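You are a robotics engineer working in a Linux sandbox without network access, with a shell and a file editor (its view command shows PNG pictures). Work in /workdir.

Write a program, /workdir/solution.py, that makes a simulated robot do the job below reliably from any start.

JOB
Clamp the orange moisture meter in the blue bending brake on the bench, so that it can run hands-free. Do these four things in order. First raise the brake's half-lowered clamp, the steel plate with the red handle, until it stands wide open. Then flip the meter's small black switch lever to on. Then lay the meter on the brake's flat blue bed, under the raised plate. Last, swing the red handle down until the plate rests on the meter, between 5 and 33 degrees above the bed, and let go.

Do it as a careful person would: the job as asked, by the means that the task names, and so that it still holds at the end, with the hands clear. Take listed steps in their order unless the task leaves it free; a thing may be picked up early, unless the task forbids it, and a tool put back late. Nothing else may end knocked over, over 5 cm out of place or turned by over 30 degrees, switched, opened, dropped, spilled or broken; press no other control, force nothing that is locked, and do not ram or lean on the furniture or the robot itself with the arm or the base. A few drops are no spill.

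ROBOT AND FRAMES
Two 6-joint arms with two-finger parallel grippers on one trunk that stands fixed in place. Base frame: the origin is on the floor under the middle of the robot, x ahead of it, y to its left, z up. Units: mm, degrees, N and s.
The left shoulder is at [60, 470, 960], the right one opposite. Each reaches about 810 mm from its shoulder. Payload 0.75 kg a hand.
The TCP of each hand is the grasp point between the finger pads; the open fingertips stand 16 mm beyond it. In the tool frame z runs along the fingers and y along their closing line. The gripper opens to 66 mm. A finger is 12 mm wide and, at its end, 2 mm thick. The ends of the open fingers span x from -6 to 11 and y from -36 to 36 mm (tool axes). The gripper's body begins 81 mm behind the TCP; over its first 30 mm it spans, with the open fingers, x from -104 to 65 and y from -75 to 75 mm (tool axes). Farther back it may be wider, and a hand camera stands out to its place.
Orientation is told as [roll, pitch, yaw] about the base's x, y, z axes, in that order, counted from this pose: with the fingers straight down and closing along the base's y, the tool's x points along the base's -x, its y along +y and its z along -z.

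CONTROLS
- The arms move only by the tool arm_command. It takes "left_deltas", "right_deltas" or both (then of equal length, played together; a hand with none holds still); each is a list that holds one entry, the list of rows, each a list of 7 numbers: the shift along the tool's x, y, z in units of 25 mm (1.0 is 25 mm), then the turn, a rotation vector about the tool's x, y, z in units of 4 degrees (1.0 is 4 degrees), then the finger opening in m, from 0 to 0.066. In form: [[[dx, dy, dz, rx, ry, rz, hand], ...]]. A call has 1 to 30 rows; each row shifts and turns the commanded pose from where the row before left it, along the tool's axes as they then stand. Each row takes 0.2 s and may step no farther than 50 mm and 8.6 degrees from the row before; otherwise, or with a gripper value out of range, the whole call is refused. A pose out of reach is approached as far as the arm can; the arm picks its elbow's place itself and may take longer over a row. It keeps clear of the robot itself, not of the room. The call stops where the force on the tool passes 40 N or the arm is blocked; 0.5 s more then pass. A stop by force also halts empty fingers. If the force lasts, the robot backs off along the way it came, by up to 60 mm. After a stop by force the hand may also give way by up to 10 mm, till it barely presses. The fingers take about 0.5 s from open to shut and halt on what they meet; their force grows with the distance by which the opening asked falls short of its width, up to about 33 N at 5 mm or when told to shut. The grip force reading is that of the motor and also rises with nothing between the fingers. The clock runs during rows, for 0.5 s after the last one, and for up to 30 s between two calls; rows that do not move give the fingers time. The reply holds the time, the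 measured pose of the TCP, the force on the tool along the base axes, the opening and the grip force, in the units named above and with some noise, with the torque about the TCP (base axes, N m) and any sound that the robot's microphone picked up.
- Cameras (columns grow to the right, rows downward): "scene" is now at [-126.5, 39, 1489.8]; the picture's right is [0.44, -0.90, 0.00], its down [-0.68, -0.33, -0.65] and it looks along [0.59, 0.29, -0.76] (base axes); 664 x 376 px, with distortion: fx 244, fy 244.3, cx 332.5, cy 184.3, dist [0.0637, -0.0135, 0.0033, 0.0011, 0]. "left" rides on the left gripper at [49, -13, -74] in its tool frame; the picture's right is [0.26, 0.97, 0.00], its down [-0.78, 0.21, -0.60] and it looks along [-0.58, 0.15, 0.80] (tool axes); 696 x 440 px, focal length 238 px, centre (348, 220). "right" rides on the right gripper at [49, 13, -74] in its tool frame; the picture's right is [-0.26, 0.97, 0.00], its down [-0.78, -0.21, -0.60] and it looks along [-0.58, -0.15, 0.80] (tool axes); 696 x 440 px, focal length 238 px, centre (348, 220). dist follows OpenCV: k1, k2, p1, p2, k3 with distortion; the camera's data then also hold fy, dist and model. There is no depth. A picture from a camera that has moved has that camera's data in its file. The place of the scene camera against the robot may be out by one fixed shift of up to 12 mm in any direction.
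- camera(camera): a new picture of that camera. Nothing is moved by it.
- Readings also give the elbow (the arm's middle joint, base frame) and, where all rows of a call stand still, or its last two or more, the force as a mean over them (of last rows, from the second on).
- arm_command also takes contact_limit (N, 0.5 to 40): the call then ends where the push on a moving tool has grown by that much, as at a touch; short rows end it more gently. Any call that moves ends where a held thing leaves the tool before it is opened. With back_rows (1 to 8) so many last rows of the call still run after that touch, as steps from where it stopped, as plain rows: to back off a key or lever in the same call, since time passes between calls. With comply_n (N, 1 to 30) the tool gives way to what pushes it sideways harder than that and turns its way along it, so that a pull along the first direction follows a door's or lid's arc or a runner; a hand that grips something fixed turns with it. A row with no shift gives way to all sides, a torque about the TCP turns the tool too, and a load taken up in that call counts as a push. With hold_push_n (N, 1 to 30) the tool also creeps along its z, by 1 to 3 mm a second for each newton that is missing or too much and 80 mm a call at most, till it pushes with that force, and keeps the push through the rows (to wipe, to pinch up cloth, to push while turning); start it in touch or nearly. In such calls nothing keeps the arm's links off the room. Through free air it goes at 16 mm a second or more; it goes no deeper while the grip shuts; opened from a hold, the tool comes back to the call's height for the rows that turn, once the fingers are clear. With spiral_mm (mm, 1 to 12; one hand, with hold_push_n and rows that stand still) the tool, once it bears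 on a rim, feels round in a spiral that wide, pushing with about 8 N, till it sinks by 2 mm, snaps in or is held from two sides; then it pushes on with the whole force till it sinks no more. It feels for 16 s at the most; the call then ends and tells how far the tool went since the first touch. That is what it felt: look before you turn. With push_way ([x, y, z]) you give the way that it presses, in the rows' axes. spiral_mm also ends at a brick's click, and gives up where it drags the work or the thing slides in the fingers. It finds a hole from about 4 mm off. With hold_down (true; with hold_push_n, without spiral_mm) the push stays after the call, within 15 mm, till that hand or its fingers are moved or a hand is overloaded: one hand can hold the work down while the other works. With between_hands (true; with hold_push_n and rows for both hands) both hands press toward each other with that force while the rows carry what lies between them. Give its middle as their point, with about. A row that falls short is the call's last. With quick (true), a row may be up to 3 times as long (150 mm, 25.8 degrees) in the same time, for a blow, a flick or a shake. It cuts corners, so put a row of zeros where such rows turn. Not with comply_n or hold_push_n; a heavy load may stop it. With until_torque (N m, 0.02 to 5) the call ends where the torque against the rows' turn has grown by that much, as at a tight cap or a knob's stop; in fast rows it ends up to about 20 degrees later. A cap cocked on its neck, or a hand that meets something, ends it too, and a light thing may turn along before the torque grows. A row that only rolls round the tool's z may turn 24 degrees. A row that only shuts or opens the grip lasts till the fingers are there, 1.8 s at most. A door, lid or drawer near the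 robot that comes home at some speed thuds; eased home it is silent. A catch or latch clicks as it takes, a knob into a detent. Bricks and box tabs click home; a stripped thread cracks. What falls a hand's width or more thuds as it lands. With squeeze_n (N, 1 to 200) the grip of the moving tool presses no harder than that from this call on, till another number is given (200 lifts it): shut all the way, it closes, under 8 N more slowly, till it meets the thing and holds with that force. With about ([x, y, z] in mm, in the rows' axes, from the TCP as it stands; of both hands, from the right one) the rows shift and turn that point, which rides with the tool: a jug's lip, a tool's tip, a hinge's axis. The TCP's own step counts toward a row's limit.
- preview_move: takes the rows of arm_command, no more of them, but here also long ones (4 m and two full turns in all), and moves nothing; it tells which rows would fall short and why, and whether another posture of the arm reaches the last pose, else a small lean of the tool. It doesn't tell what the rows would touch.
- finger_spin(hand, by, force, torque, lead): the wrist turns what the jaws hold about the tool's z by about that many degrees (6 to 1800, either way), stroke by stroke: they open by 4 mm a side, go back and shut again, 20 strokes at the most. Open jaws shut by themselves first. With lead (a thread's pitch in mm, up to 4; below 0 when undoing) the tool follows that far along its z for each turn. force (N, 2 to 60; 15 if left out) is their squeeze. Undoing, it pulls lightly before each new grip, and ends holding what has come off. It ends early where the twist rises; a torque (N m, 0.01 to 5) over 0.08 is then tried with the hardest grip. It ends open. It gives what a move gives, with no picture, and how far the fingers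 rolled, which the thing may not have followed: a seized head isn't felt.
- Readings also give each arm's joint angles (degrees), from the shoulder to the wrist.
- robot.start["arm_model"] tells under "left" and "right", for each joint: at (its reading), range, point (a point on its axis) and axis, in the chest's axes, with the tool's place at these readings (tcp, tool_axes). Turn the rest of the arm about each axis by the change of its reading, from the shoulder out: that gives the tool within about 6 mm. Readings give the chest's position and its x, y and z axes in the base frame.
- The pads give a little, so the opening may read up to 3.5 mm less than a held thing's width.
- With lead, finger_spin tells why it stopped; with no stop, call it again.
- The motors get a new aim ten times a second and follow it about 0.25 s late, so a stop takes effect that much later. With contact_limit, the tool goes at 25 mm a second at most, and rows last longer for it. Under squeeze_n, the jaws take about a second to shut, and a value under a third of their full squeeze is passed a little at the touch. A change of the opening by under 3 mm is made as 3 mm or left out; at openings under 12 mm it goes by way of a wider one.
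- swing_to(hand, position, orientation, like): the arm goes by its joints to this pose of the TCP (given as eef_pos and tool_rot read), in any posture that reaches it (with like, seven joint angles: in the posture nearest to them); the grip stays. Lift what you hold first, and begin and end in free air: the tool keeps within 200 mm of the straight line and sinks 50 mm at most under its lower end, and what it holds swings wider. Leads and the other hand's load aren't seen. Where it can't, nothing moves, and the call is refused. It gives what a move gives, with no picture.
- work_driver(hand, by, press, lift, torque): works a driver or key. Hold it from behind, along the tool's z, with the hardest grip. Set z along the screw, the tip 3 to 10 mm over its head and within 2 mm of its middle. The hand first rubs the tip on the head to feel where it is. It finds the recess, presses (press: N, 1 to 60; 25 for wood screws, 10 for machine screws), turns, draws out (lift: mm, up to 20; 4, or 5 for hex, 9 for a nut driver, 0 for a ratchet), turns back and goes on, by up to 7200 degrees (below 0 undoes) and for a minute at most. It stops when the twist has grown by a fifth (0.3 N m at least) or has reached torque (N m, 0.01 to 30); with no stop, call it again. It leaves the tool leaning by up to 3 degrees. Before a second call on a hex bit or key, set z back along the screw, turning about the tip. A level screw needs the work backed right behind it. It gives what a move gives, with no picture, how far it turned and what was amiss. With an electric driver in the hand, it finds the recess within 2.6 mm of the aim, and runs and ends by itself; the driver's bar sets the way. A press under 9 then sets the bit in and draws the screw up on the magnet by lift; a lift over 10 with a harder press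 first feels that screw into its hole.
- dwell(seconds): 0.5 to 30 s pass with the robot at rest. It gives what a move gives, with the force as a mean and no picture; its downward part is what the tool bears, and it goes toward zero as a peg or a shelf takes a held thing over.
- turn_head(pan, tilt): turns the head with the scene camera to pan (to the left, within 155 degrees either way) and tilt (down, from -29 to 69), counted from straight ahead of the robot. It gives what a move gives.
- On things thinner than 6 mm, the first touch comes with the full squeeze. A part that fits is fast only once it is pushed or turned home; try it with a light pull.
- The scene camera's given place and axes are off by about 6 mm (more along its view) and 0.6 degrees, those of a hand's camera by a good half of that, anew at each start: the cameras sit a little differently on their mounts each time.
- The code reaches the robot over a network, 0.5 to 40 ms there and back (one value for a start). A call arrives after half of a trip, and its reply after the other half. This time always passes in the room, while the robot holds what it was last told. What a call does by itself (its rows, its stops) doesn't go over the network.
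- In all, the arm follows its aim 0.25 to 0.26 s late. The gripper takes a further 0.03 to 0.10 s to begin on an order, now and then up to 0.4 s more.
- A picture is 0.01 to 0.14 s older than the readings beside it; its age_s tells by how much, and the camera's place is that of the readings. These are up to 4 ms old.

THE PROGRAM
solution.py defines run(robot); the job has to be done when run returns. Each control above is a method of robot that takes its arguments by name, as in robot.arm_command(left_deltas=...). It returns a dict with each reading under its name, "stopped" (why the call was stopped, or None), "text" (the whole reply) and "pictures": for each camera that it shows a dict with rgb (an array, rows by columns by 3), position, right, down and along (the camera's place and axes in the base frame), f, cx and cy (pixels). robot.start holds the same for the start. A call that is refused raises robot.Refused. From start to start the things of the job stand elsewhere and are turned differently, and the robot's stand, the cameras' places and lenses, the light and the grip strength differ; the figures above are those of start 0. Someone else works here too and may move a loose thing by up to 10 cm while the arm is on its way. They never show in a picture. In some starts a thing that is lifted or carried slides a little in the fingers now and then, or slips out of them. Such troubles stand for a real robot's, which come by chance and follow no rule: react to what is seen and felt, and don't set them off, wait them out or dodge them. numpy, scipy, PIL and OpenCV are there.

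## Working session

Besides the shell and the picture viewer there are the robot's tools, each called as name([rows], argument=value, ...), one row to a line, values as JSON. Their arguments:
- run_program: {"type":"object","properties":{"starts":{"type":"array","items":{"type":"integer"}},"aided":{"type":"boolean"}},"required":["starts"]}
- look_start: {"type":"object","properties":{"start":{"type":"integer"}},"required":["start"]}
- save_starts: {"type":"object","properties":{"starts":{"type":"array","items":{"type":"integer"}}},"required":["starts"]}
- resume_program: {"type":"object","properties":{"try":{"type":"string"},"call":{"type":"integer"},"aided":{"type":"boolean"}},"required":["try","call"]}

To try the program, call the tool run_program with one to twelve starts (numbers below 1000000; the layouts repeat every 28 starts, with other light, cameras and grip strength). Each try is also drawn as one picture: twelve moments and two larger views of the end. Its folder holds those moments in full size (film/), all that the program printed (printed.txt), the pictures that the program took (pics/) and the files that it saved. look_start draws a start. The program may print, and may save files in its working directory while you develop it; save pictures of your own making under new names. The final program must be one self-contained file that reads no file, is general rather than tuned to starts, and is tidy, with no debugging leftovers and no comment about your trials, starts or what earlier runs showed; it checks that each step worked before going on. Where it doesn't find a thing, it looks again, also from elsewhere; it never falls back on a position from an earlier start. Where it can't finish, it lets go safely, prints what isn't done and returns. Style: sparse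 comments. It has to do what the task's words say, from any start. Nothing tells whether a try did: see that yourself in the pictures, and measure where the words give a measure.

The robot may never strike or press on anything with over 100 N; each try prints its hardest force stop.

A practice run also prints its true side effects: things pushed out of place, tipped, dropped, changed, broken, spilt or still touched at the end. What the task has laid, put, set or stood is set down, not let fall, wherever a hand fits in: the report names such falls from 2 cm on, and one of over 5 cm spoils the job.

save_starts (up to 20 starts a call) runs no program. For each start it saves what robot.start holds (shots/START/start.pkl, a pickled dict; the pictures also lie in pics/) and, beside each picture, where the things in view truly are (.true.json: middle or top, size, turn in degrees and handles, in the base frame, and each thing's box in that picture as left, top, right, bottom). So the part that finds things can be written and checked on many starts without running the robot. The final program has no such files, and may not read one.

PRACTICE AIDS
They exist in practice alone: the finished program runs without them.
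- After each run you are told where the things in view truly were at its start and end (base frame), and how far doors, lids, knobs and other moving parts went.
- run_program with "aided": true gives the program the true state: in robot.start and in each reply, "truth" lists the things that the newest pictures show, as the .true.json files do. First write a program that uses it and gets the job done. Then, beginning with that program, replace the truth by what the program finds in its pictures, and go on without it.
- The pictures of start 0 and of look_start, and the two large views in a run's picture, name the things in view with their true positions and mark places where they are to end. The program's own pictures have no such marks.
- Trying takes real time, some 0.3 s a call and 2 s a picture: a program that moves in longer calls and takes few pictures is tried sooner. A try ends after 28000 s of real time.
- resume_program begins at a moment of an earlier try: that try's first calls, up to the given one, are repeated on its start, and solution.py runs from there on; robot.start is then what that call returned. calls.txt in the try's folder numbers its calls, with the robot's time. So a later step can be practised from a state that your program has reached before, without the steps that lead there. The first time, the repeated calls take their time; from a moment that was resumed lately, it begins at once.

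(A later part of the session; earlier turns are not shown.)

run_program(starts=[200,201,202,203,204,205,206,207,208,209,210,211], aided=false)

```text
start 200: the program ran to its end; ended at 250 s after 134 calls; force stops 0; side effects: none; picture: runs/032_start200/film.png
truly, at the start (base frame, mm): flashing brake clamp middle [570.0, 170.0, 1035.0], turned to 35.0 degrees (shut 0.0, open 85.0); moisture meter power switch middle [359.0, -39.0, 904.0], turned to -0.0 degrees (shut 0.0, open 50.0); moisture meter middle [390.0, -13.0, 874.0], turned -49.0 degrees; flashing brake bed top [570.0, 105.0, 960.0], turned 0.0 degrees; emergency light cord middle [565.0, 413.0, 1117.0]; anchors tilt bin middle [487.0, 267.0, 1321.0], turned to -0.0 degrees (shut 0.0, open 42.0); duct fan wheel middle [577.0, 620.0, 960.0], turned to -0.0 degrees (shut 0.0, open 360.0); barb tees tilt bin middle [612.0, 267.0, 1321.0], turned to -0.0 degrees (shut 0.0, open 42.0)
truly, at the end (base frame, mm): flashing brake clamp middle [570.0, 157.0, 1014.0], turned to 18.8 degrees (shut 0.0, open 85.0); moisture meter power switch middle [520.0, 69.0, 1004.0], turned to 49.9 degrees (shut 0.0, open 50.0); moisture meter middle [534.0, 94.0, 974.0], turned -30.0 degrees; flashing brake bed top [570.0, 105.0, 960.0], turned 0.0 degrees; anchors tilt bin middle [487.0, 267.0, 1321.0], turned to -0.0 degrees (shut 0.0, open 42.0)
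truly, parts that move: flashing brake clamp turns from 0 (shut) to 85 (open) degrees: 35 at the start, 18.8 to 85 on the way, 18.8 at the end; moisture meter power switch turns from 0 (shut) to 50 (open) degrees: -0 at the start, -0 to 49.9 on the way, 49.9 at the end; anchors tilt bin turns from 0 (shut) to 42 (open) degrees: -0 at the start, -0 to -0 on the way, -0 at the end; duct fan wheel turns from 0 (shut) to 360 (open) degrees: -0 at the start, -0 to -0 on the way, -0 at the end; barb tees tilt bin turns from 0 (shut) to 42 (open) degrees: -0 at the start, -0 to -0 on the way, -0 at the end; flashing brake apron lever turns from 0 (shut) to 92 (open) degrees: -0 at the start, -0 to -0 on the way, -0 at the end; clamps tilt bin turns from 0 (shut) to 42 (open) degrees: -0 at the start, -0 to -0 on the way, -0 at the end; flashing strip leg turns from 0 (shut) to 110 (open) degrees: 0 at the start, 0 to 0 on the way, 0 at the end
Done: the meter is on, and the plate rests on it at 19 degrees.

start 201: the program ran to its end; ended at 336 s after 200 calls; force stops 0; side effects: none; picture: runs/032_start201/film.png
truly, at the start (base frame, mm): flashing brake clamp middle [570.0, 170.0, 1035.0], turned to 35.0 degrees (shut 0.0, open 85.0); moisture meter power switch middle [469.0, 45.0, 904.0], turned to -0.0 degrees (shut 0.0, open 50.0); moisture meter middle [468.0, 5.0, 874.0], turned 177.0 degrees; flashing brake bed top [570.0, 105.0, 960.0], turned 0.0 degrees; emergency light cord middle [565.0, 413.0, 1117.0]; anchors tilt bin middle [487.0, 267.0, 1321.0], turned to -0.0 degrees (shut 0.0, open 42.0); duct fan wheel middle [577.0, 620.0, 960.0], turned to -0.0 degrees (shut 0.0, open 360.0); barb tees tilt bin middle [612.0, 267.0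, 1321.0], turned to -0.0 degrees (shut 0.0, open 42.0)
truly, at the end (base frame, mm): flashing brake clamp middle [570.0, 157.0, 1013.0], turned to 18.0 degrees (shut 0.0, open 85.0); moisture meter power switch middle [492.0, 87.0, 1004.0], turned to 50.0 degrees (shut 0.0, open 50.0); moisture meter middle [517.0, 101.0, 974.0], turned -60.0 degrees; flashing brake bed top [570.0, 105.0, 960.0], turned 0.0 degrees; anchors tilt bin middle [487.0, 267.0, 1321.0], turned to -0.0 degrees (shut 0.0, open 42.0)
truly, parts that move: flashing brake clamp turns from 0 (shut) to 85 (open) degrees: 35 at the start, 17.9 to 85 on the way, 18 at the end; moisture meter power switch turns from 0 (shut) to 50 (open) degrees: -0 at the start, -0 to 50 on the way, 50 at the end; anchors tilt bin turns from 0 (shut) to 42 (open) degrees: -0 at the start, -0 to -0 on the way, -0 at the end; duct fan wheel turns from 0 (shut) to 360 (open) degrees: -0 at the start, -0 to -0 on the way, -0 at the end; barb tees tilt bin turns from 0 (shut) to 42 (open) degrees: -0 at the start, -0 to -0 on the way, -0 at the end; flashing brake apron lever turns from 0 (shut) to 92 (open) degrees: -0 at the start, -0 to -0 on the way, -0 at the end; clamps tilt bin turns from 0 (shut) to 42 (open) degrees: -0 at the start, -0 to -0 on the way, -0 at the end; flashing strip leg turns from 0 (shut) to 110 (open) degrees: 0 at the start, 0 to 0 on the way, 0 at the end
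Trying again: the meter isn't where it was.
Done: the meter is on, and the plate rests on it at 17 degrees.

start 202: the program ran to its end; ended at 323 s after 167 calls; force stops 0; side effects: none; picture: runs/032_start202/film.png
truly, at the start (base frame, mm): flashing brake clamp middle [570.0, 170.0, 1035.0], turned to 35.0 degrees (shut 0.0, open 85.0); moisture meter power switch middle [382.0, 40.0, 904.0], turned to -0.0 degrees (shut 0.0, open 50.0); moisture meter middle [421.0, 29.0, 874.0], turned -105.0 degrees; flashing brake bed top [570.0, 105.0, 960.0], turned 0.0 degrees; emergency light cord middle [565.0, 413.0, 1117.0]; anchors tilt bin middle [487.0, 267.0, 1321.0], turned to -0.0 degrees (shut 0.0, open 42.0); duct fan wheel middle [577.0, 620.0, 960.0], turned to -0.0 degrees (shut 0.0, open 360.0); barb tees tilt bin middle [612.0, 267.0, 1321.0], turned to -0.0 degrees (shut 0.0, open 42.0)
truly, at the end (base frame, mm): flashing brake clamp middle [570.0, 156.0, 1012.0], turned to 16.9 degrees (shut 0.0, open 85.0); moisture meter power switch middle [493.0, 77.0, 1004.0], turned to 50.0 degrees (shut 0.0, open 50.0); moisture meter middle [517.0, 93.0, 974.0], turned -55.0 degrees; flashing brake bed top [570.0, 105.0, 960.0], turned 0.0 degrees; anchors tilt bin middle [487.0, 267.0, 1321.0], turned to -0.0 degrees (shut 0.0, open 42.0)
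truly, parts that move: flashing brake clamp turns from 0 (shut) to 85 (open) degrees: 35 at the start, 16.9 to 85 on the way, 16.9 at the end; moisture meter power switch turns from 0 (shut) to 50 (open) degrees: -0 at the start, -0 to 50 on the way, 50 at the end; anchors tilt bin turns from 0 (shut) to 42 (open) degrees: -0 at the start, -0 to -0 on the way, -0 at the end; duct fan wheel turns from 0 (shut) to 360 (open) degrees: -0 at the start, -0 to -0 on the way, -0 at the end; barb tees tilt bin turns from 0 (shut) to 42 (open) degrees: -0 at the start, -0 to -0 on the way, -0 at the end; flashing brake apron lever turns from 0 (shut) to 92 (open) degrees: -0 at the start, -0 to -0 on the way, -0 at the end; clamps tilt bin turns from 0 (shut) to 42 (open) degrees: -0 at the start, -0 to -0 on the way, -0 at the end; flashing strip leg turns from 0 (shut) to 110 (open) degrees: 0 at the start, 0 to 0 on the way, 0 at the end
Done: the meter is on, and the plate rests on it at 17 degrees.

start 203: the program ran to its end; ended at 252 s after 137 calls; force stops 0; side effects: none; picture: runs/032_start203/film.png
truly, at the start (base frame, mm): flashing brake clamp middle [620.0, 170.0, 1035.0], turned to 35.0 degrees (shut 0.0, open 85.0); moisture meter power switch middle [383.0, -28.0, 904.0], turned to -0.0 degrees (shut 0.0, open 50.0); moisture meter middle [422.0, -16.0, 874.0], turned -74.0 degrees; flashing brake bed top [620.0, 105.0, 960.0], turned 0.0 degrees; emergency light cord middle [615.0, 413.0, 1117.0]; anchors tilt bin middle [538.0, 267.0, 1321.0], turned to -0.0 degrees (shut 0.0, open 42.0); duct fan wheel middle [627.0, 620.0, 960.0], turned to -0.0 degrees (shut 0.0, open 360.0); barb tees tilt bin middle [663.0, 267.0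, 1321.0], turned to -0.0 degrees (shut 0.0, open 42.0)
truly, at the end (base frame, mm): flashing brake clamp middle [620.0, 157.0, 1015.0], turned to 18.9 degrees (shut 0.0, open 85.0); moisture meter power switch middle [549.0, 70.0, 1004.0], turned to 49.9 degrees (shut 0.0, open 50.0); moisture meter middle [564.0, 94.0, 974.0], turned -31.0 degrees; flashing brake bed top [620.0, 105.0, 960.0], turned 0.0 degrees; anchors tilt bin middle [538.0, 267.0, 1321.0], turned to -0.0 degrees (shut 0.0, open 42.0)
truly, parts that move: flashing brake clamp turns from 0 (shut) to 85 (open) degrees: 35 at the start, 18.9 to 85 on the way, 18.9 at the end; moisture meter power switch turns from 0 (shut) to 50 (open) degrees: -0 at the start, -0 to 49.9 on the way, 49.9 at the end; anchors tilt bin turns from 0 (shut) to 42 (open) degrees: -0 at the start, -0 to -0 on the way, -0 at the end; duct fan wheel turns from 0 (shut) to 360 (open) degrees: -0 at the start, -0 to -0 on the way, -0 at the end; barb tees tilt bin turns from 0 (shut) to 42 (open) degrees: -0 at the start, -0 to -0 on the way, -0 at the end; flashing brake apron lever turns from 0 (shut) to 92 (open) degrees: -0 at the start, -0 to -0 on the way, -0 at the end; clamps tilt bin turns from 0 (shut) to 42 (open) degrees: -0 at the start, -0 to -0 on the way, -0 at the end; flashing strip leg turns from 0 (shut) to 110 (open) degrees: 0 at the start, 0 to 0 on the way, 0 at the end
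Done: the meter is on, and the plate rests on it at 19 degrees.

start 204: the program ran to its end; ended at 326 s after 164 calls; force stops 0; side effects: none; picture: runs/032_start204/film.png
truly, at the start (base frame, mm): flashing brake clamp middle [570.0, 170.0, 1035.0], turned to 35.0 degrees (shut 0.0, open 85.0); moisture meter power switch middle [457.0, -23.0, 904.0], turned to -0.0 degrees (shut 0.0, open 50.0); moisture meter middle [417.0, -18.0, 874.0], turned 83.0 degrees; flashing brake bed top [570.0, 105.0, 960.0], turned 0.0 degrees; emergency light cord middle [565.0, 413.0, 1117.0]; anchors tilt bin middle [487.0, 267.0, 1321.0], turned to -0.0 degrees (shut 0.0, open 42.0); duct fan wheel middle [577.0, 620.0, 960.0], turned to -0.0 degrees (shut 0.0, open 360.0); barb tees tilt bin middle [612.0, 267.0, 1321.0], turned to -0.0 degrees (shut 0.0, open 42.0)
truly, at the end (base frame, mm): flashing brake clamp middle [570.0, 157.0, 1015.0], turned to 18.9 degrees (shut 0.0, open 85.0); moisture meter power switch middle [511.0, 68.0, 1004.0], turned to 50.0 degrees (shut 0.0, open 50.0); moisture meter middle [523.0, 94.0, 974.0], turned -25.0 degrees; flashing brake bed top [570.0, 105.0, 960.0], turned 0.0 degrees; anchors tilt bin middle [487.0, 267.0, 1321.0], turned to -0.0 degrees (shut 0.0, open 42.0)
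truly, parts that move: flashing brake clamp turns from 0 (shut) to 85 (open) degrees: 35 at the start, 18.9 to 85 on the way, 18.9 at the end; moisture meter power switch turns from 0 (shut) to 50 (open) degrees: -0 at the start, -0 to 50 on the way, 50 at the end; anchors tilt bin turns from 0 (shut) to 42 (open) degrees: -0 at the start, -0 to -0 on the way, -0 at the end; duct fan wheel turns from 0 (shut) to 360 (open) degrees: -0 at the start, -0 to -0 on the way, -0 at the end; barb tees tilt bin turns from 0 (shut) to 42 (open) degrees: -0 at the start, -0 to -0 on the way, -0 at the end; flashing brake apron lever turns from 0 (shut) to 92 (open) degrees: -0 at the start, -0 to -0 on the way, -0 at the end; clamps tilt bin turns from 0 (shut) to 42 (open) degrees: -0 at the start, -0 to -0 on the way, -0 at the end; flashing strip leg turns from 0 (shut) to 110 (open) degrees: 0 at the start, 0 to 0 on the way, 0 at the end
Trying again: the meter isn't where it was.
Done: the meter is on, and the plate rests on it at 19 degrees.

start 205: the program ran to its end; ended at 301 s after 160 calls; force stops 0; side effects: none; picture: runs/032_start205/film.png
truly, at the start (base frame, mm): flashing brake clamp middle [570.0, 170.0, 1035.0], turned to 35.0 degrees (shut 0.0, open 85.0); moisture meter power switch middle [372.0, -36.0, 904.0], turned to -0.0 degrees (shut 0.0, open 50.0); moisture meter middle [379.0, 4.0, 874.0], turned -9.0 degrees; flashing brake bed top [570.0, 105.0, 960.0], turned 0.0 degrees; emergency light cord middle [565.0, 413.0, 1117.0]; anchors tilt bin middle [487.0, 267.0, 1321.0], turned to -0.0 degrees (shut 0.0, open 42.0); duct fan wheel middle [577.0, 620.0, 960.0], turned to -0.0 degrees (shut 0.0, open 360.0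); barb tees tilt bin middle [612.0, 267.0, 1321.0], turned to -0.0 degrees (shut 0.0, open 42.0)
truly, at the end (base frame, mm): flashing brake clamp middle [570.0, 157.0, 1014.0], turned to 18.3 degrees (shut 0.0, open 85.0); moisture meter power switch middle [520.0, 67.0, 1004.0], turned to 50.0 degrees (shut 0.0, open 50.0); moisture meter middle [534.0, 92.0, 974.0], turned -30.0 degrees; flashing brake bed top [570.0, 105.0, 960.0], turned 0.0 degrees; anchors tilt bin middle [487.0, 267.0, 1321.0], turned to -0.0 degrees (shut 0.0, open 42.0)
truly, parts that move: flashing brake clamp turns from 0 (shut) to 85 (open) degrees: 35 at the start, 18.3 to 85 on the way, 18.3 at the end; moisture meter power switch turns from 0 (shut) to 50 (open) degrees: -0 at the start, -0 to 50 on the way, 50 at the end; anchors tilt bin turns from 0 (shut) to 42 (open) degrees: -0 at the start, -0 to -0 on the way, -0 at the end; duct fan wheel turns from 0 (shut) to 360 (open) degrees: -0 at the start, -0 to -0 on the way, -0 at the end; barb tees tilt bin turns from 0 (shut) to 42 (open) degrees: -0 at the start, -0 to -0 on the way, -0 at the end; flashing brake apron lever turns from 0 (shut) to 92 (open) degrees: -0 at the start, -0 to -0 on the way, -0 at the end; clamps tilt bin turns from 0 (shut) to 42 (open) degrees: -0 at the start, -0 to -0 on the way, -0 at the end; flashing strip leg turns from 0 (shut) to 110 (open) degrees: 0 at the start, 0 to 0 on the way, 0 at the end
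Trying again: the meter slid toward the fingertips and was put down.
Done: the meter is on, and the plate rests on it at 18 degrees.

start 206: the program ran to its end; ended at 323 s after 169 calls; force stops 1, the hardest at 40 N; side effects: none; picture: runs/032_start206/film.png
truly, at the start (base frame, mm): flashing brake clamp middle [570.0, 170.0, 1035.0], turned to 35.0 degrees (shut 0.0, open 85.0); moisture meter power switch middle [343.0, 22.0, 904.0], turned to -0.0 degrees (shut 0.0, open 50.0); moisture meter middle [380.0, 5.0, 874.0], turned -114.0 degrees; flashing brake bed top [570.0, 105.0, 960.0], turned 0.0 degrees; emergency light cord middle [565.0, 413.0, 1117.0]; anchors tilt bin middle [487.0, 267.0, 1321.0], turned to -0.0 degrees (shut 0.0, open 42.0); duct fan wheel middle [577.0, 620.0, 960.0], turned to -0.0 degrees (shut 0.0, open 360.0); barb tees tilt bin middle [612.0, 267.0, 1321.0], turned to -0.0 degrees (shut 0.0, open 42.0)
truly, at the end (base frame, mm): flashing brake clamp middle [570.0, 157.0, 1014.0], turned to 18.7 degrees (shut 0.0, open 85.0); moisture meter power switch middle [503.0, 68.0, 1004.0], turned to 49.9 degrees (shut 0.0, open 50.0); moisture meter middle [515.0, 93.0, 974.0], turned -26.0 degrees; flashing brake bed top [570.0, 105.0, 960.0], turned 0.0 degrees; anchors tilt bin middle [487.0, 267.0, 1321.0], turned to -0.0 degrees (shut 0.0, open 42.0)
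truly, parts that move: flashing brake clamp turns from 0 (shut) to 85 (open) degrees: 35 at the start, 18.7 to 85 on the way, 18.7 at the end; moisture meter power switch turns from 0 (shut) to 50 (open) degrees: -0 at the start, -0 to 49.9 on the way, 49.9 at the end; anchors tilt bin turns from 0 (shut) to 42 (open) degrees: -0 at the start, -0 to -0 on the way, -0 at the end; duct fan wheel turns from 0 (shut) to 360 (open) degrees: -0 at the start, -0 to -0 on the way, -0 at the end; barb tees tilt bin turns from 0 (shut) to 42 (open) degrees: -0 at the start, -0 to -0 on the way, -0 at the end; flashing brake apron lever turns from 0 (shut) to 92 (open) degrees: -0 at the start, -0 to -0 on the way, -0 at the end; clamps tilt bin turns from 0 (shut) to 42 (open) degrees: -0 at the start, -0 to -0 on the way, -0 at the end; flashing strip leg turns from 0 (shut) to 110 (open) degrees: 0 at the start, 0 to 0 on the way, 0 at the end
Trying again: the meter isn't where it was.
Done: the meter is on, and the plate rests on it at 19 degrees.

start 207: the program ran to its end; ended at 260 s after 139 calls; force stops 0; side effects: none; picture: runs/032_start207/film.png
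truly, at the start (base frame, mm): flashing brake clamp middle [570.0, 170.0, 1035.0], turned to 35.0 degrees (shut 0.0, open 85.0); moisture meter power switch middle [420.0, 3.0, 904.0], turned to -0.0 degrees (shut 0.0, open 50.0); moisture meter middle [383.0, 21.0, 874.0], turned 64.0 degrees; flashing brake bed top [570.0, 105.0, 960.0], turned 0.0 degrees; emergency light cord middle [565.0, 413.0, 1117.0]; anchors tilt bin middle [487.0, 267.0, 1321.0], turned to -0.0 degrees (shut 0.0, open 42.0); duct fan wheel middle [577.0, 620.0, 960.0], turned to -0.0 degrees (shut 0.0, open 360.0); barb tees tilt bin middle [612.0, 267.0, 1321.0], turned to -0.0 degrees (shut 0.0, open 42.0)
truly, at the end (base frame, mm): flashing brake clamp middle [570.0, 157.0, 1015.0], turned to 18.9 degrees (shut 0.0, open 85.0); moisture meter power switch middle [503.0, 69.0, 1004.0], turned to 50.0 degrees (shut 0.0, open 50.0); moisture meter middle [515.0, 94.0, 974.0], turned -25.0 degrees; flashing brake bed top [570.0, 105.0, 960.0], turned 0.0 degrees; anchors tilt bin middle [487.0, 267.0, 1321.0], turned to -0.0 degrees (shut 0.0, open 42.0)
truly, parts that move: flashing brake clamp turns from 0 (shut) to 85 (open) degrees: 35 at the start, 18.9 to 85 on the way, 18.9 at the end; moisture meter power switch turns from 0 (shut) to 50 (open) degrees: -0 at the start, -0 to 50 on the way, 50 at the end; anchors tilt bin turns from 0 (shut) to 42 (open) degrees: -0 at the start, -0 to -0 on the way, -0 at the end; duct fan wheel turns from 0 (shut) to 360 (open) degrees: -0 at the start, -0 to -0 on the way, -0 at the end; barb tees tilt bin turns from 0 (shut) to 42 (open) degrees: -0 at the start, -0 to -0 on the way, -0 at the end; flashing brake apron lever turns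 from 0 (shut) to 92 (open) degrees: -0 at the start, -0 to -0 on the way, -0 at the end; clamps tilt bin turns from 0 (shut) to 42 (open) degrees: -0 at the start, -0 to -0 on the way, -0 at the end; flashing strip leg turns from 0 (shut) to 110 (open) degrees: 0 at the start, 0 to 0 on the way, 0 at the end
Done: the meter is on, and the plate rests on it at 19 degrees.

start 208: the program ran to its end; ended at 273 s after 144 calls; force stops 0; side effects: none; picture: runs/032_start208/film.png
truly, at the start (base frame, mm): flashing brake clamp middle [570.0, 120.0, 1035.0], turned to 35.0 degrees (shut 0.0, open 85.0); moisture meter power switch middle [362.0, -70.0, 904.0], turned to -0.0 degrees (shut 0.0, open 50.0); moisture meter middle [388.0, -39.0, 874.0], turned -40.0 degrees; flashing brake bed top [570.0, 55.0, 960.0], turned 0.0 degrees; emergency light cord middle [565.0, 363.0, 1117.0]; duct fan wheel middle [577.0, 570.0, 960.0], turned to -0.0 degrees (shut 0.0, open 360.0); anchors tilt bin middle [488.0, 217.0, 1321.0], turned to -0.0 degrees (shut 0.0, open 42.0); duct fan power switch middle [580.0, 686.0, 907.0], turned to -0.0 degrees (shut 0.0, open 50.0); barb tees tilt bin middle [612.0, 217.0, 1321.0], turned to -0.0 degrees (shut 0.0, open 42.0)
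truly, at the end (base frame, mm): flashing brake clamp middle [570.0, 108.0, 1015.0], turned to 19.1 degrees (shut 0.0, open 85.0); moisture meter power switch middle [505.0, 19.0, 1004.0], turned to 49.8 degrees (shut 0.0, open 50.0); moisture meter middle [515.0, 45.0, 974.0], turned -21.0 degrees; flashing brake bed top [570.0, 55.0, 960.0], turned 0.0 degrees; anchors tilt bin middle [488.0, 217.0, 1321.0], turned to -0.0 degrees (shut 0.0, open 42.0)
truly, parts that move: flashing brake clamp turns from 0 (shut) to 85 (open) degrees: 35 at the start, 19.1 to 85 on the way, 19.1 at the end; moisture meter power switch turns from 0 (shut) to 50 (open) degrees: -0 at the start, -0 to 49.8 on the way, 49.8 at the end; duct fan wheel turns from 0 (shut) to 360 (open) degrees: -0 at the start, -0 to -0 on the way, -0 at the end; anchors tilt bin turns from 0 (shut) to 42 (open) degrees: -0 at the start, -0 to -0 on the way, -0 at the end; duct fan power switch turns from 0 (shut) to 50 (open) degrees: -0 at the start, -0 to -0 on the way, -0 at the end; barb tees tilt bin turns from 0 (shut) to 42 (open) degrees: -0 at the start, -0 to -0 on the way, -0 at the end; flashing brake apron lever turns from 0 (shut) to 92 (open) degrees: -0 at the start, -0 to -0 on the way, -0 at the end; clamps tilt bin turns from 0 (shut) to 42 (open) degrees: -0 at the start, -0 to -0 on the way, -0 at the end
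Trying again: the meter isn't where it was.
Done: the meter is on, and the plate rests on it at 19 degrees.

start 209: the program ran to its end; ended at 289 s after 154 calls; force stops 0; side effects: none; picture: runs/032_start209/film.png
truly, at the start (base frame, mm): flashing brake clamp middle [620.0, 170.0, 1035.0], turned to 35.0 degrees (shut 0.0, open 85.0); moisture meter power switch middle [520.0, 13.0, 904.0], turned to -0.0 degrees (shut 0.0, open 50.0); moisture meter middle [481.0, 23.0, 874.0], turned 76.0 degrees; flashing brake bed top [620.0, 105.0, 960.0], turned 0.0 degrees; emergency light cord middle [615.0, 413.0, 1117.0]; anchors tilt bin middle [538.0, 267.0, 1321.0], turned to -0.0 degrees (shut 0.0, open 42.0); duct fan wheel middle [627.0, 620.0, 960.0], turned to -0.0 degrees (shut 0.0, open 360.0); barb tees tilt bin middle [663.0, 267.0, 1321.0], turned to -0.0 degrees (shut 0.0, open 42.0)
truly, at the end (base frame, mm): flashing brake clamp middle [620.0, 156.0, 1010.0], turned to 15.8 degrees (shut 0.0, open 85.0); moisture meter power switch middle [580.0, 77.0, 1004.0], turned to 50.0 degrees (shut 0.0, open 50.0); moisture meter middle [555.0, 91.0, 974.0], turned 61.0 degrees; flashing brake bed top [620.0, 105.0, 960.0], turned 0.0 degrees; anchors tilt bin middle [538.0, 267.0, 1321.0], turned to -0.0 degrees (shut 0.0, open 42.0)
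truly, parts that move: flashing brake clamp turns from 0 (shut) to 85 (open) degrees: 35 at the start, 15.8 to 85 on the way, 15.8 at the end; moisture meter power switch turns from 0 (shut) to 50 (open) degrees: -0 at the start, -0 to 50 on the way, 50 at the end; anchors tilt bin turns from 0 (shut) to 42 (open) degrees: -0 at the start, -0 to -0 on the way, -0 at the end; duct fan wheel turns from 0 (shut) to 360 (open) degrees: -0 at the start, -0 to -0 on the way, -0 at the end; barb tees tilt bin turns from 0 (shut) to 42 (open) degrees: -0 at the start, -0 to -0 on the way, -0 at the end; flashing brake apron lever turns from 0 (shut) to 92 (open) degrees: -0 at the start, -0 to -0 on the way, -0 at the end; clamps tilt bin turns from 0 (shut) to 42 (open) degrees: -0 at the start, -0 to -0 on the way, -0 at the end; flashing strip leg turns from 0 (shut) to 110 (open) degrees: 0 at the start, 0 to 0 on the way, 0 at the end
Done: the meter is on, and the plate rests on it at 15 degrees.

start 210: the program ran to its end; ended at 271 s after 157 calls; force stops 0; side effects: none; picture: runs/032_start210/film.png
truly, at the start (base frame, mm): flashing brake clamp middle [570.0, 220.0, 1035.0], turned to 35.0 degrees (shut 0.0, open 85.0); moisture meter power switch middle [355.0, 73.0, 904.0], turned to -0.0 degrees (shut 0.0, open 50.0); moisture meter middle [361.0, 113.0, 874.0], turned -8.0 degrees; flashing brake bed top [570.0, 155.0, 960.0], turned 0.0 degrees; emergency light cord middle [565.0, 463.0, 1117.0]; anchors tilt bin middle [487.0, 317.0, 1321.0], turned to -0.0 degrees (shut 0.0, open 42.0); duct fan wheel middle [577.0, 670.0, 960.0], turned to -0.0 degrees (shut 0.0, open 360.0); barb tees tilt bin middle [612.0, 317.0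, 1321.0], turned to -0.0 degrees (shut 0.0, open 42.0)
truly, at the end (base frame, mm): flashing brake clamp middle [570.0, 207.0, 1013.0], turned to 17.9 degrees (shut 0.0, open 85.0); moisture meter power switch middle [502.0, 137.0, 1004.0], turned to 50.0 degrees (shut 0.0, open 50.0); moisture meter middle [526.0, 151.0, 974.0], turned -60.0 degrees; anchors tilt bin middle [487.0, 317.0, 1321.0], turned to -0.0 degrees (shut 0.0, open 42.0)
truly, parts that move: flashing brake clamp turns from 0 (shut) to 85 (open) degrees: 35 at the start, 17.9 to 85 on the way, 17.9 at the end; moisture meter power switch turns from 0 (shut) to 50 (open) degrees: -0 at the start, -0 to 50 on the way, 50 at the end; anchors tilt bin turns from 0 (shut) to 42 (open) degrees: -0 at the start, -0 to -0 on the way, -0 at the end; duct fan wheel turns from 0 (shut) to 360 (open) degrees: -0 at the start, -0 to -0 on the way, -0 at the end; barb tees tilt bin turns from 0 (shut) to 42 (open) degrees: -0 at the start, -0 to -0 on the way, -0 at the end; flashing brake apron lever turns from 0 (shut) to 92 (open) degrees: -0 at the start, -0 to -0 on the way, -0 at the end; clamps tilt bin turns from 0 (shut) to 42 (open) degrees: -0 at the start, -0 to -0 on the way, -0 at the end; flashing strip leg turns from 0 (shut) to 110 (open) degrees: 0 at the start, 0 to 0 on the way, 0 at the end
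Done: the meter is on, and the plate rests on it at 17 degrees.

start 211: the program ran to its end; ended at 313 s after 181 calls; force stops 0; side effects: none; picture: runs/032_start211/film.png
truly, at the start (base frame, mm): flashing brake clamp middle [570.0, 170.0, 1035.0], turned to 35.0 degrees (shut 0.0, open 85.0); moisture meter power switch middle [445.0, 15.0, 904.0], turned to -0.0 degrees (shut 0.0, open 50.0); moisture meter middle [407.0, -1.0, 874.0], turned 113.0 degrees; flashing brake bed top [570.0, 105.0, 960.0], turned 0.0 degrees; emergency light cord middle [565.0, 413.0, 1117.0]; anchors tilt bin middle [487.0, 267.0, 1321.0], turned to -0.0 degrees (shut 0.0, open 42.0); duct fan wheel middle [577.0, 620.0, 960.0], turned to -0.0 degrees (shut 0.0, open 360.0); barb tees tilt bin middle [612.0, 267.0, 1321.0], turned to -0.0 degrees (shut 0.0, open 42.0)
truly, at the end (base frame, mm): flashing brake clamp middle [570.0, 158.0, 1015.0], turned to 19.2 degrees (shut 0.0, open 85.0); moisture meter power switch middle [500.0, 69.0, 1004.0], turned to 50.0 degrees (shut 0.0, open 50.0); moisture meter middle [512.0, 95.0, 974.0], turned -25.0 degrees; flashing brake bed top [570.0, 105.0, 960.0], turned 0.0 degrees; anchors tilt bin middle [487.0, 267.0, 1321.0], turned to -0.0 degrees (shut 0.0, open 42.0)
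truly, parts that move: flashing brake clamp turns from 0 (shut) to 85 (open) degrees: 35 at the start, 19.1 to 85 on the way, 19.2 at the end; moisture meter power switch turns from 0 (shut) to 50 (open) degrees: -0 at the start, -0 to 50 on the way, 50 at the end; anchors tilt bin turns from 0 (shut) to 42 (open) degrees: -0 at the start, -0 to -0 on the way, -0 at the end; duct fan wheel turns from 0 (shut) to 360 (open) degrees: -0 at the start, -0 to -0 on the way, -0 at the end; barb tees tilt bin turns from 0 (shut) to 42 (open) degrees: -0 at the start, -0 to -0 on the way, -0 at the end; flashing brake apron lever turns from 0 (shut) to 92 (open) degrees: -0 at the start, -0 to -0 on the way, -0 at the end; clamps tilt bin turns from 0 (shut) to 42 (open) degrees: -0 at the start, -0 to -0 on the way, -0 at the end; flashing strip leg turns from 0 (shut) to 110 (open) degrees: 0 at the start, 0 to 0 on the way, 0 at the end
Done: the meter is on, and the plate rests on it at 19 degrees.
```

View /workdir/runs/032_start205/film.png

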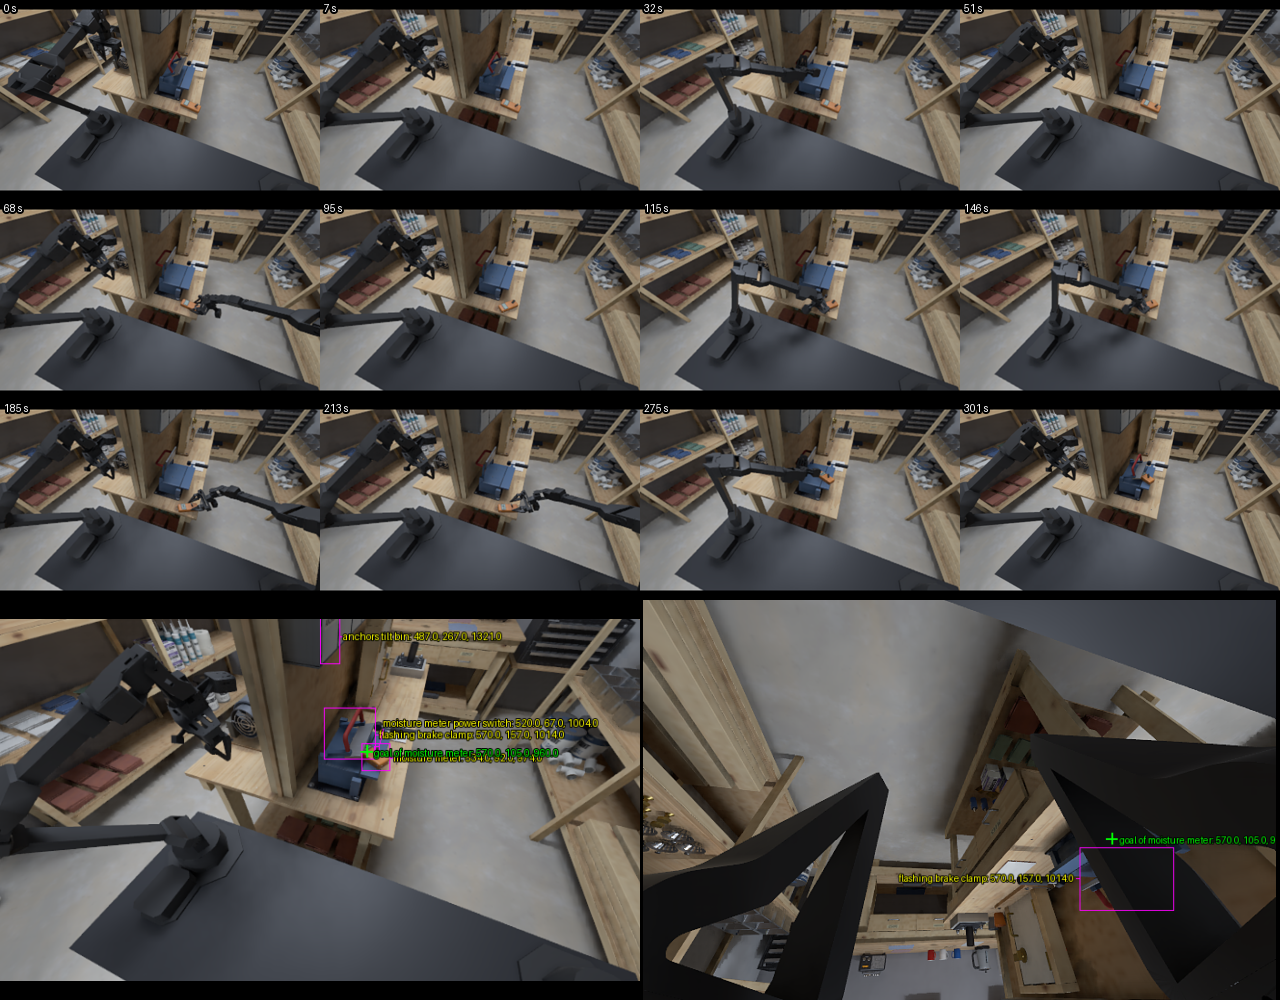

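View /workdir/runs/032_start209/film.png

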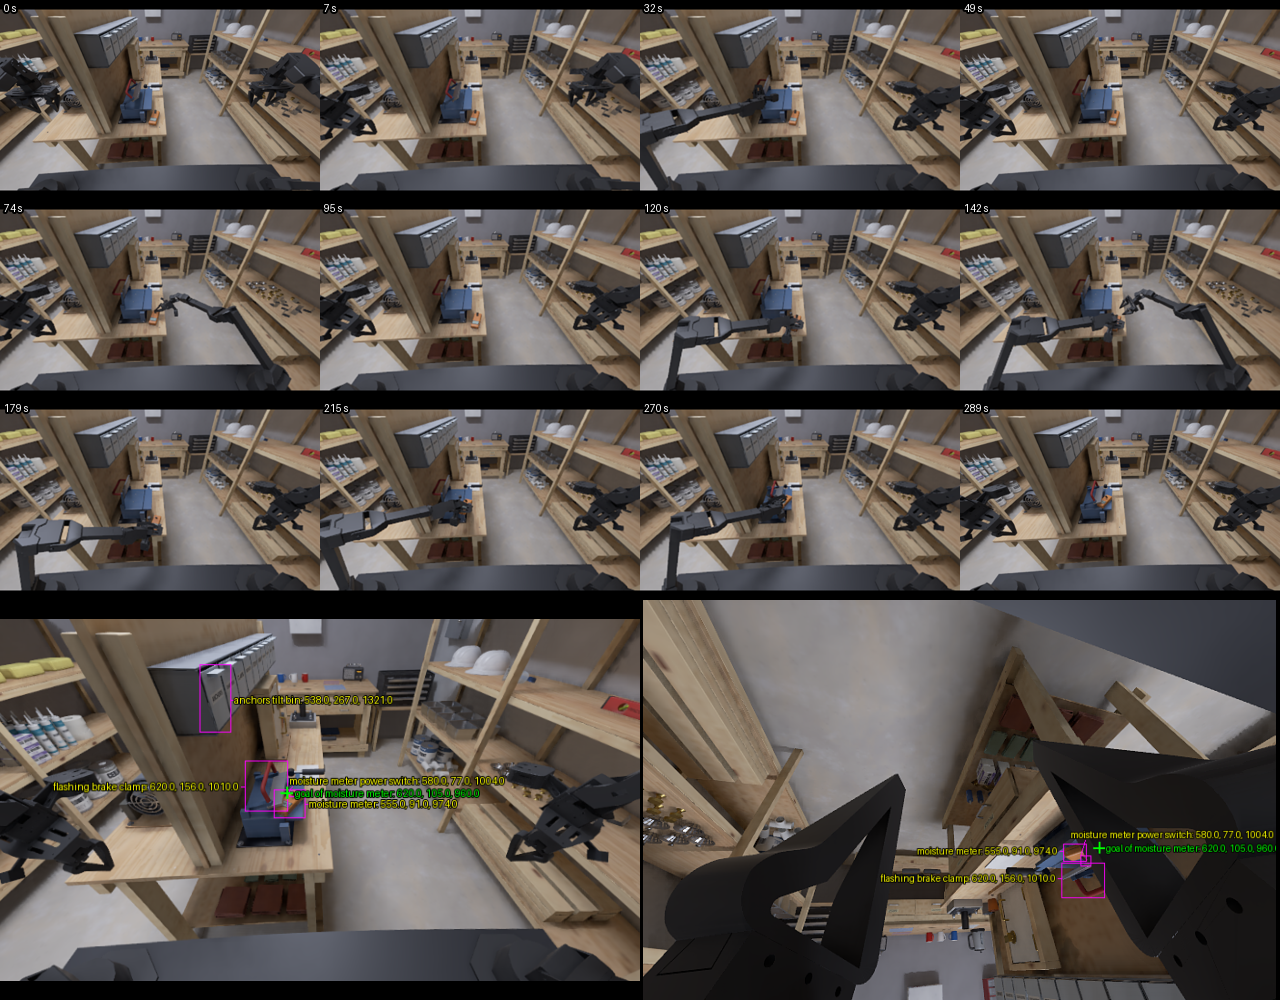

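```bash
cd /workdir && ls runs/032_start209/pics | grep png | tail -8; ls runs/032_start209
```

```text
150_left.png
152_left.png
155_left.png
160_left.png
165_left.png
168_left.png
182_left.png
186_scene.png
calls.txt
film
film.png
pics
printed.txt
solution.py
```

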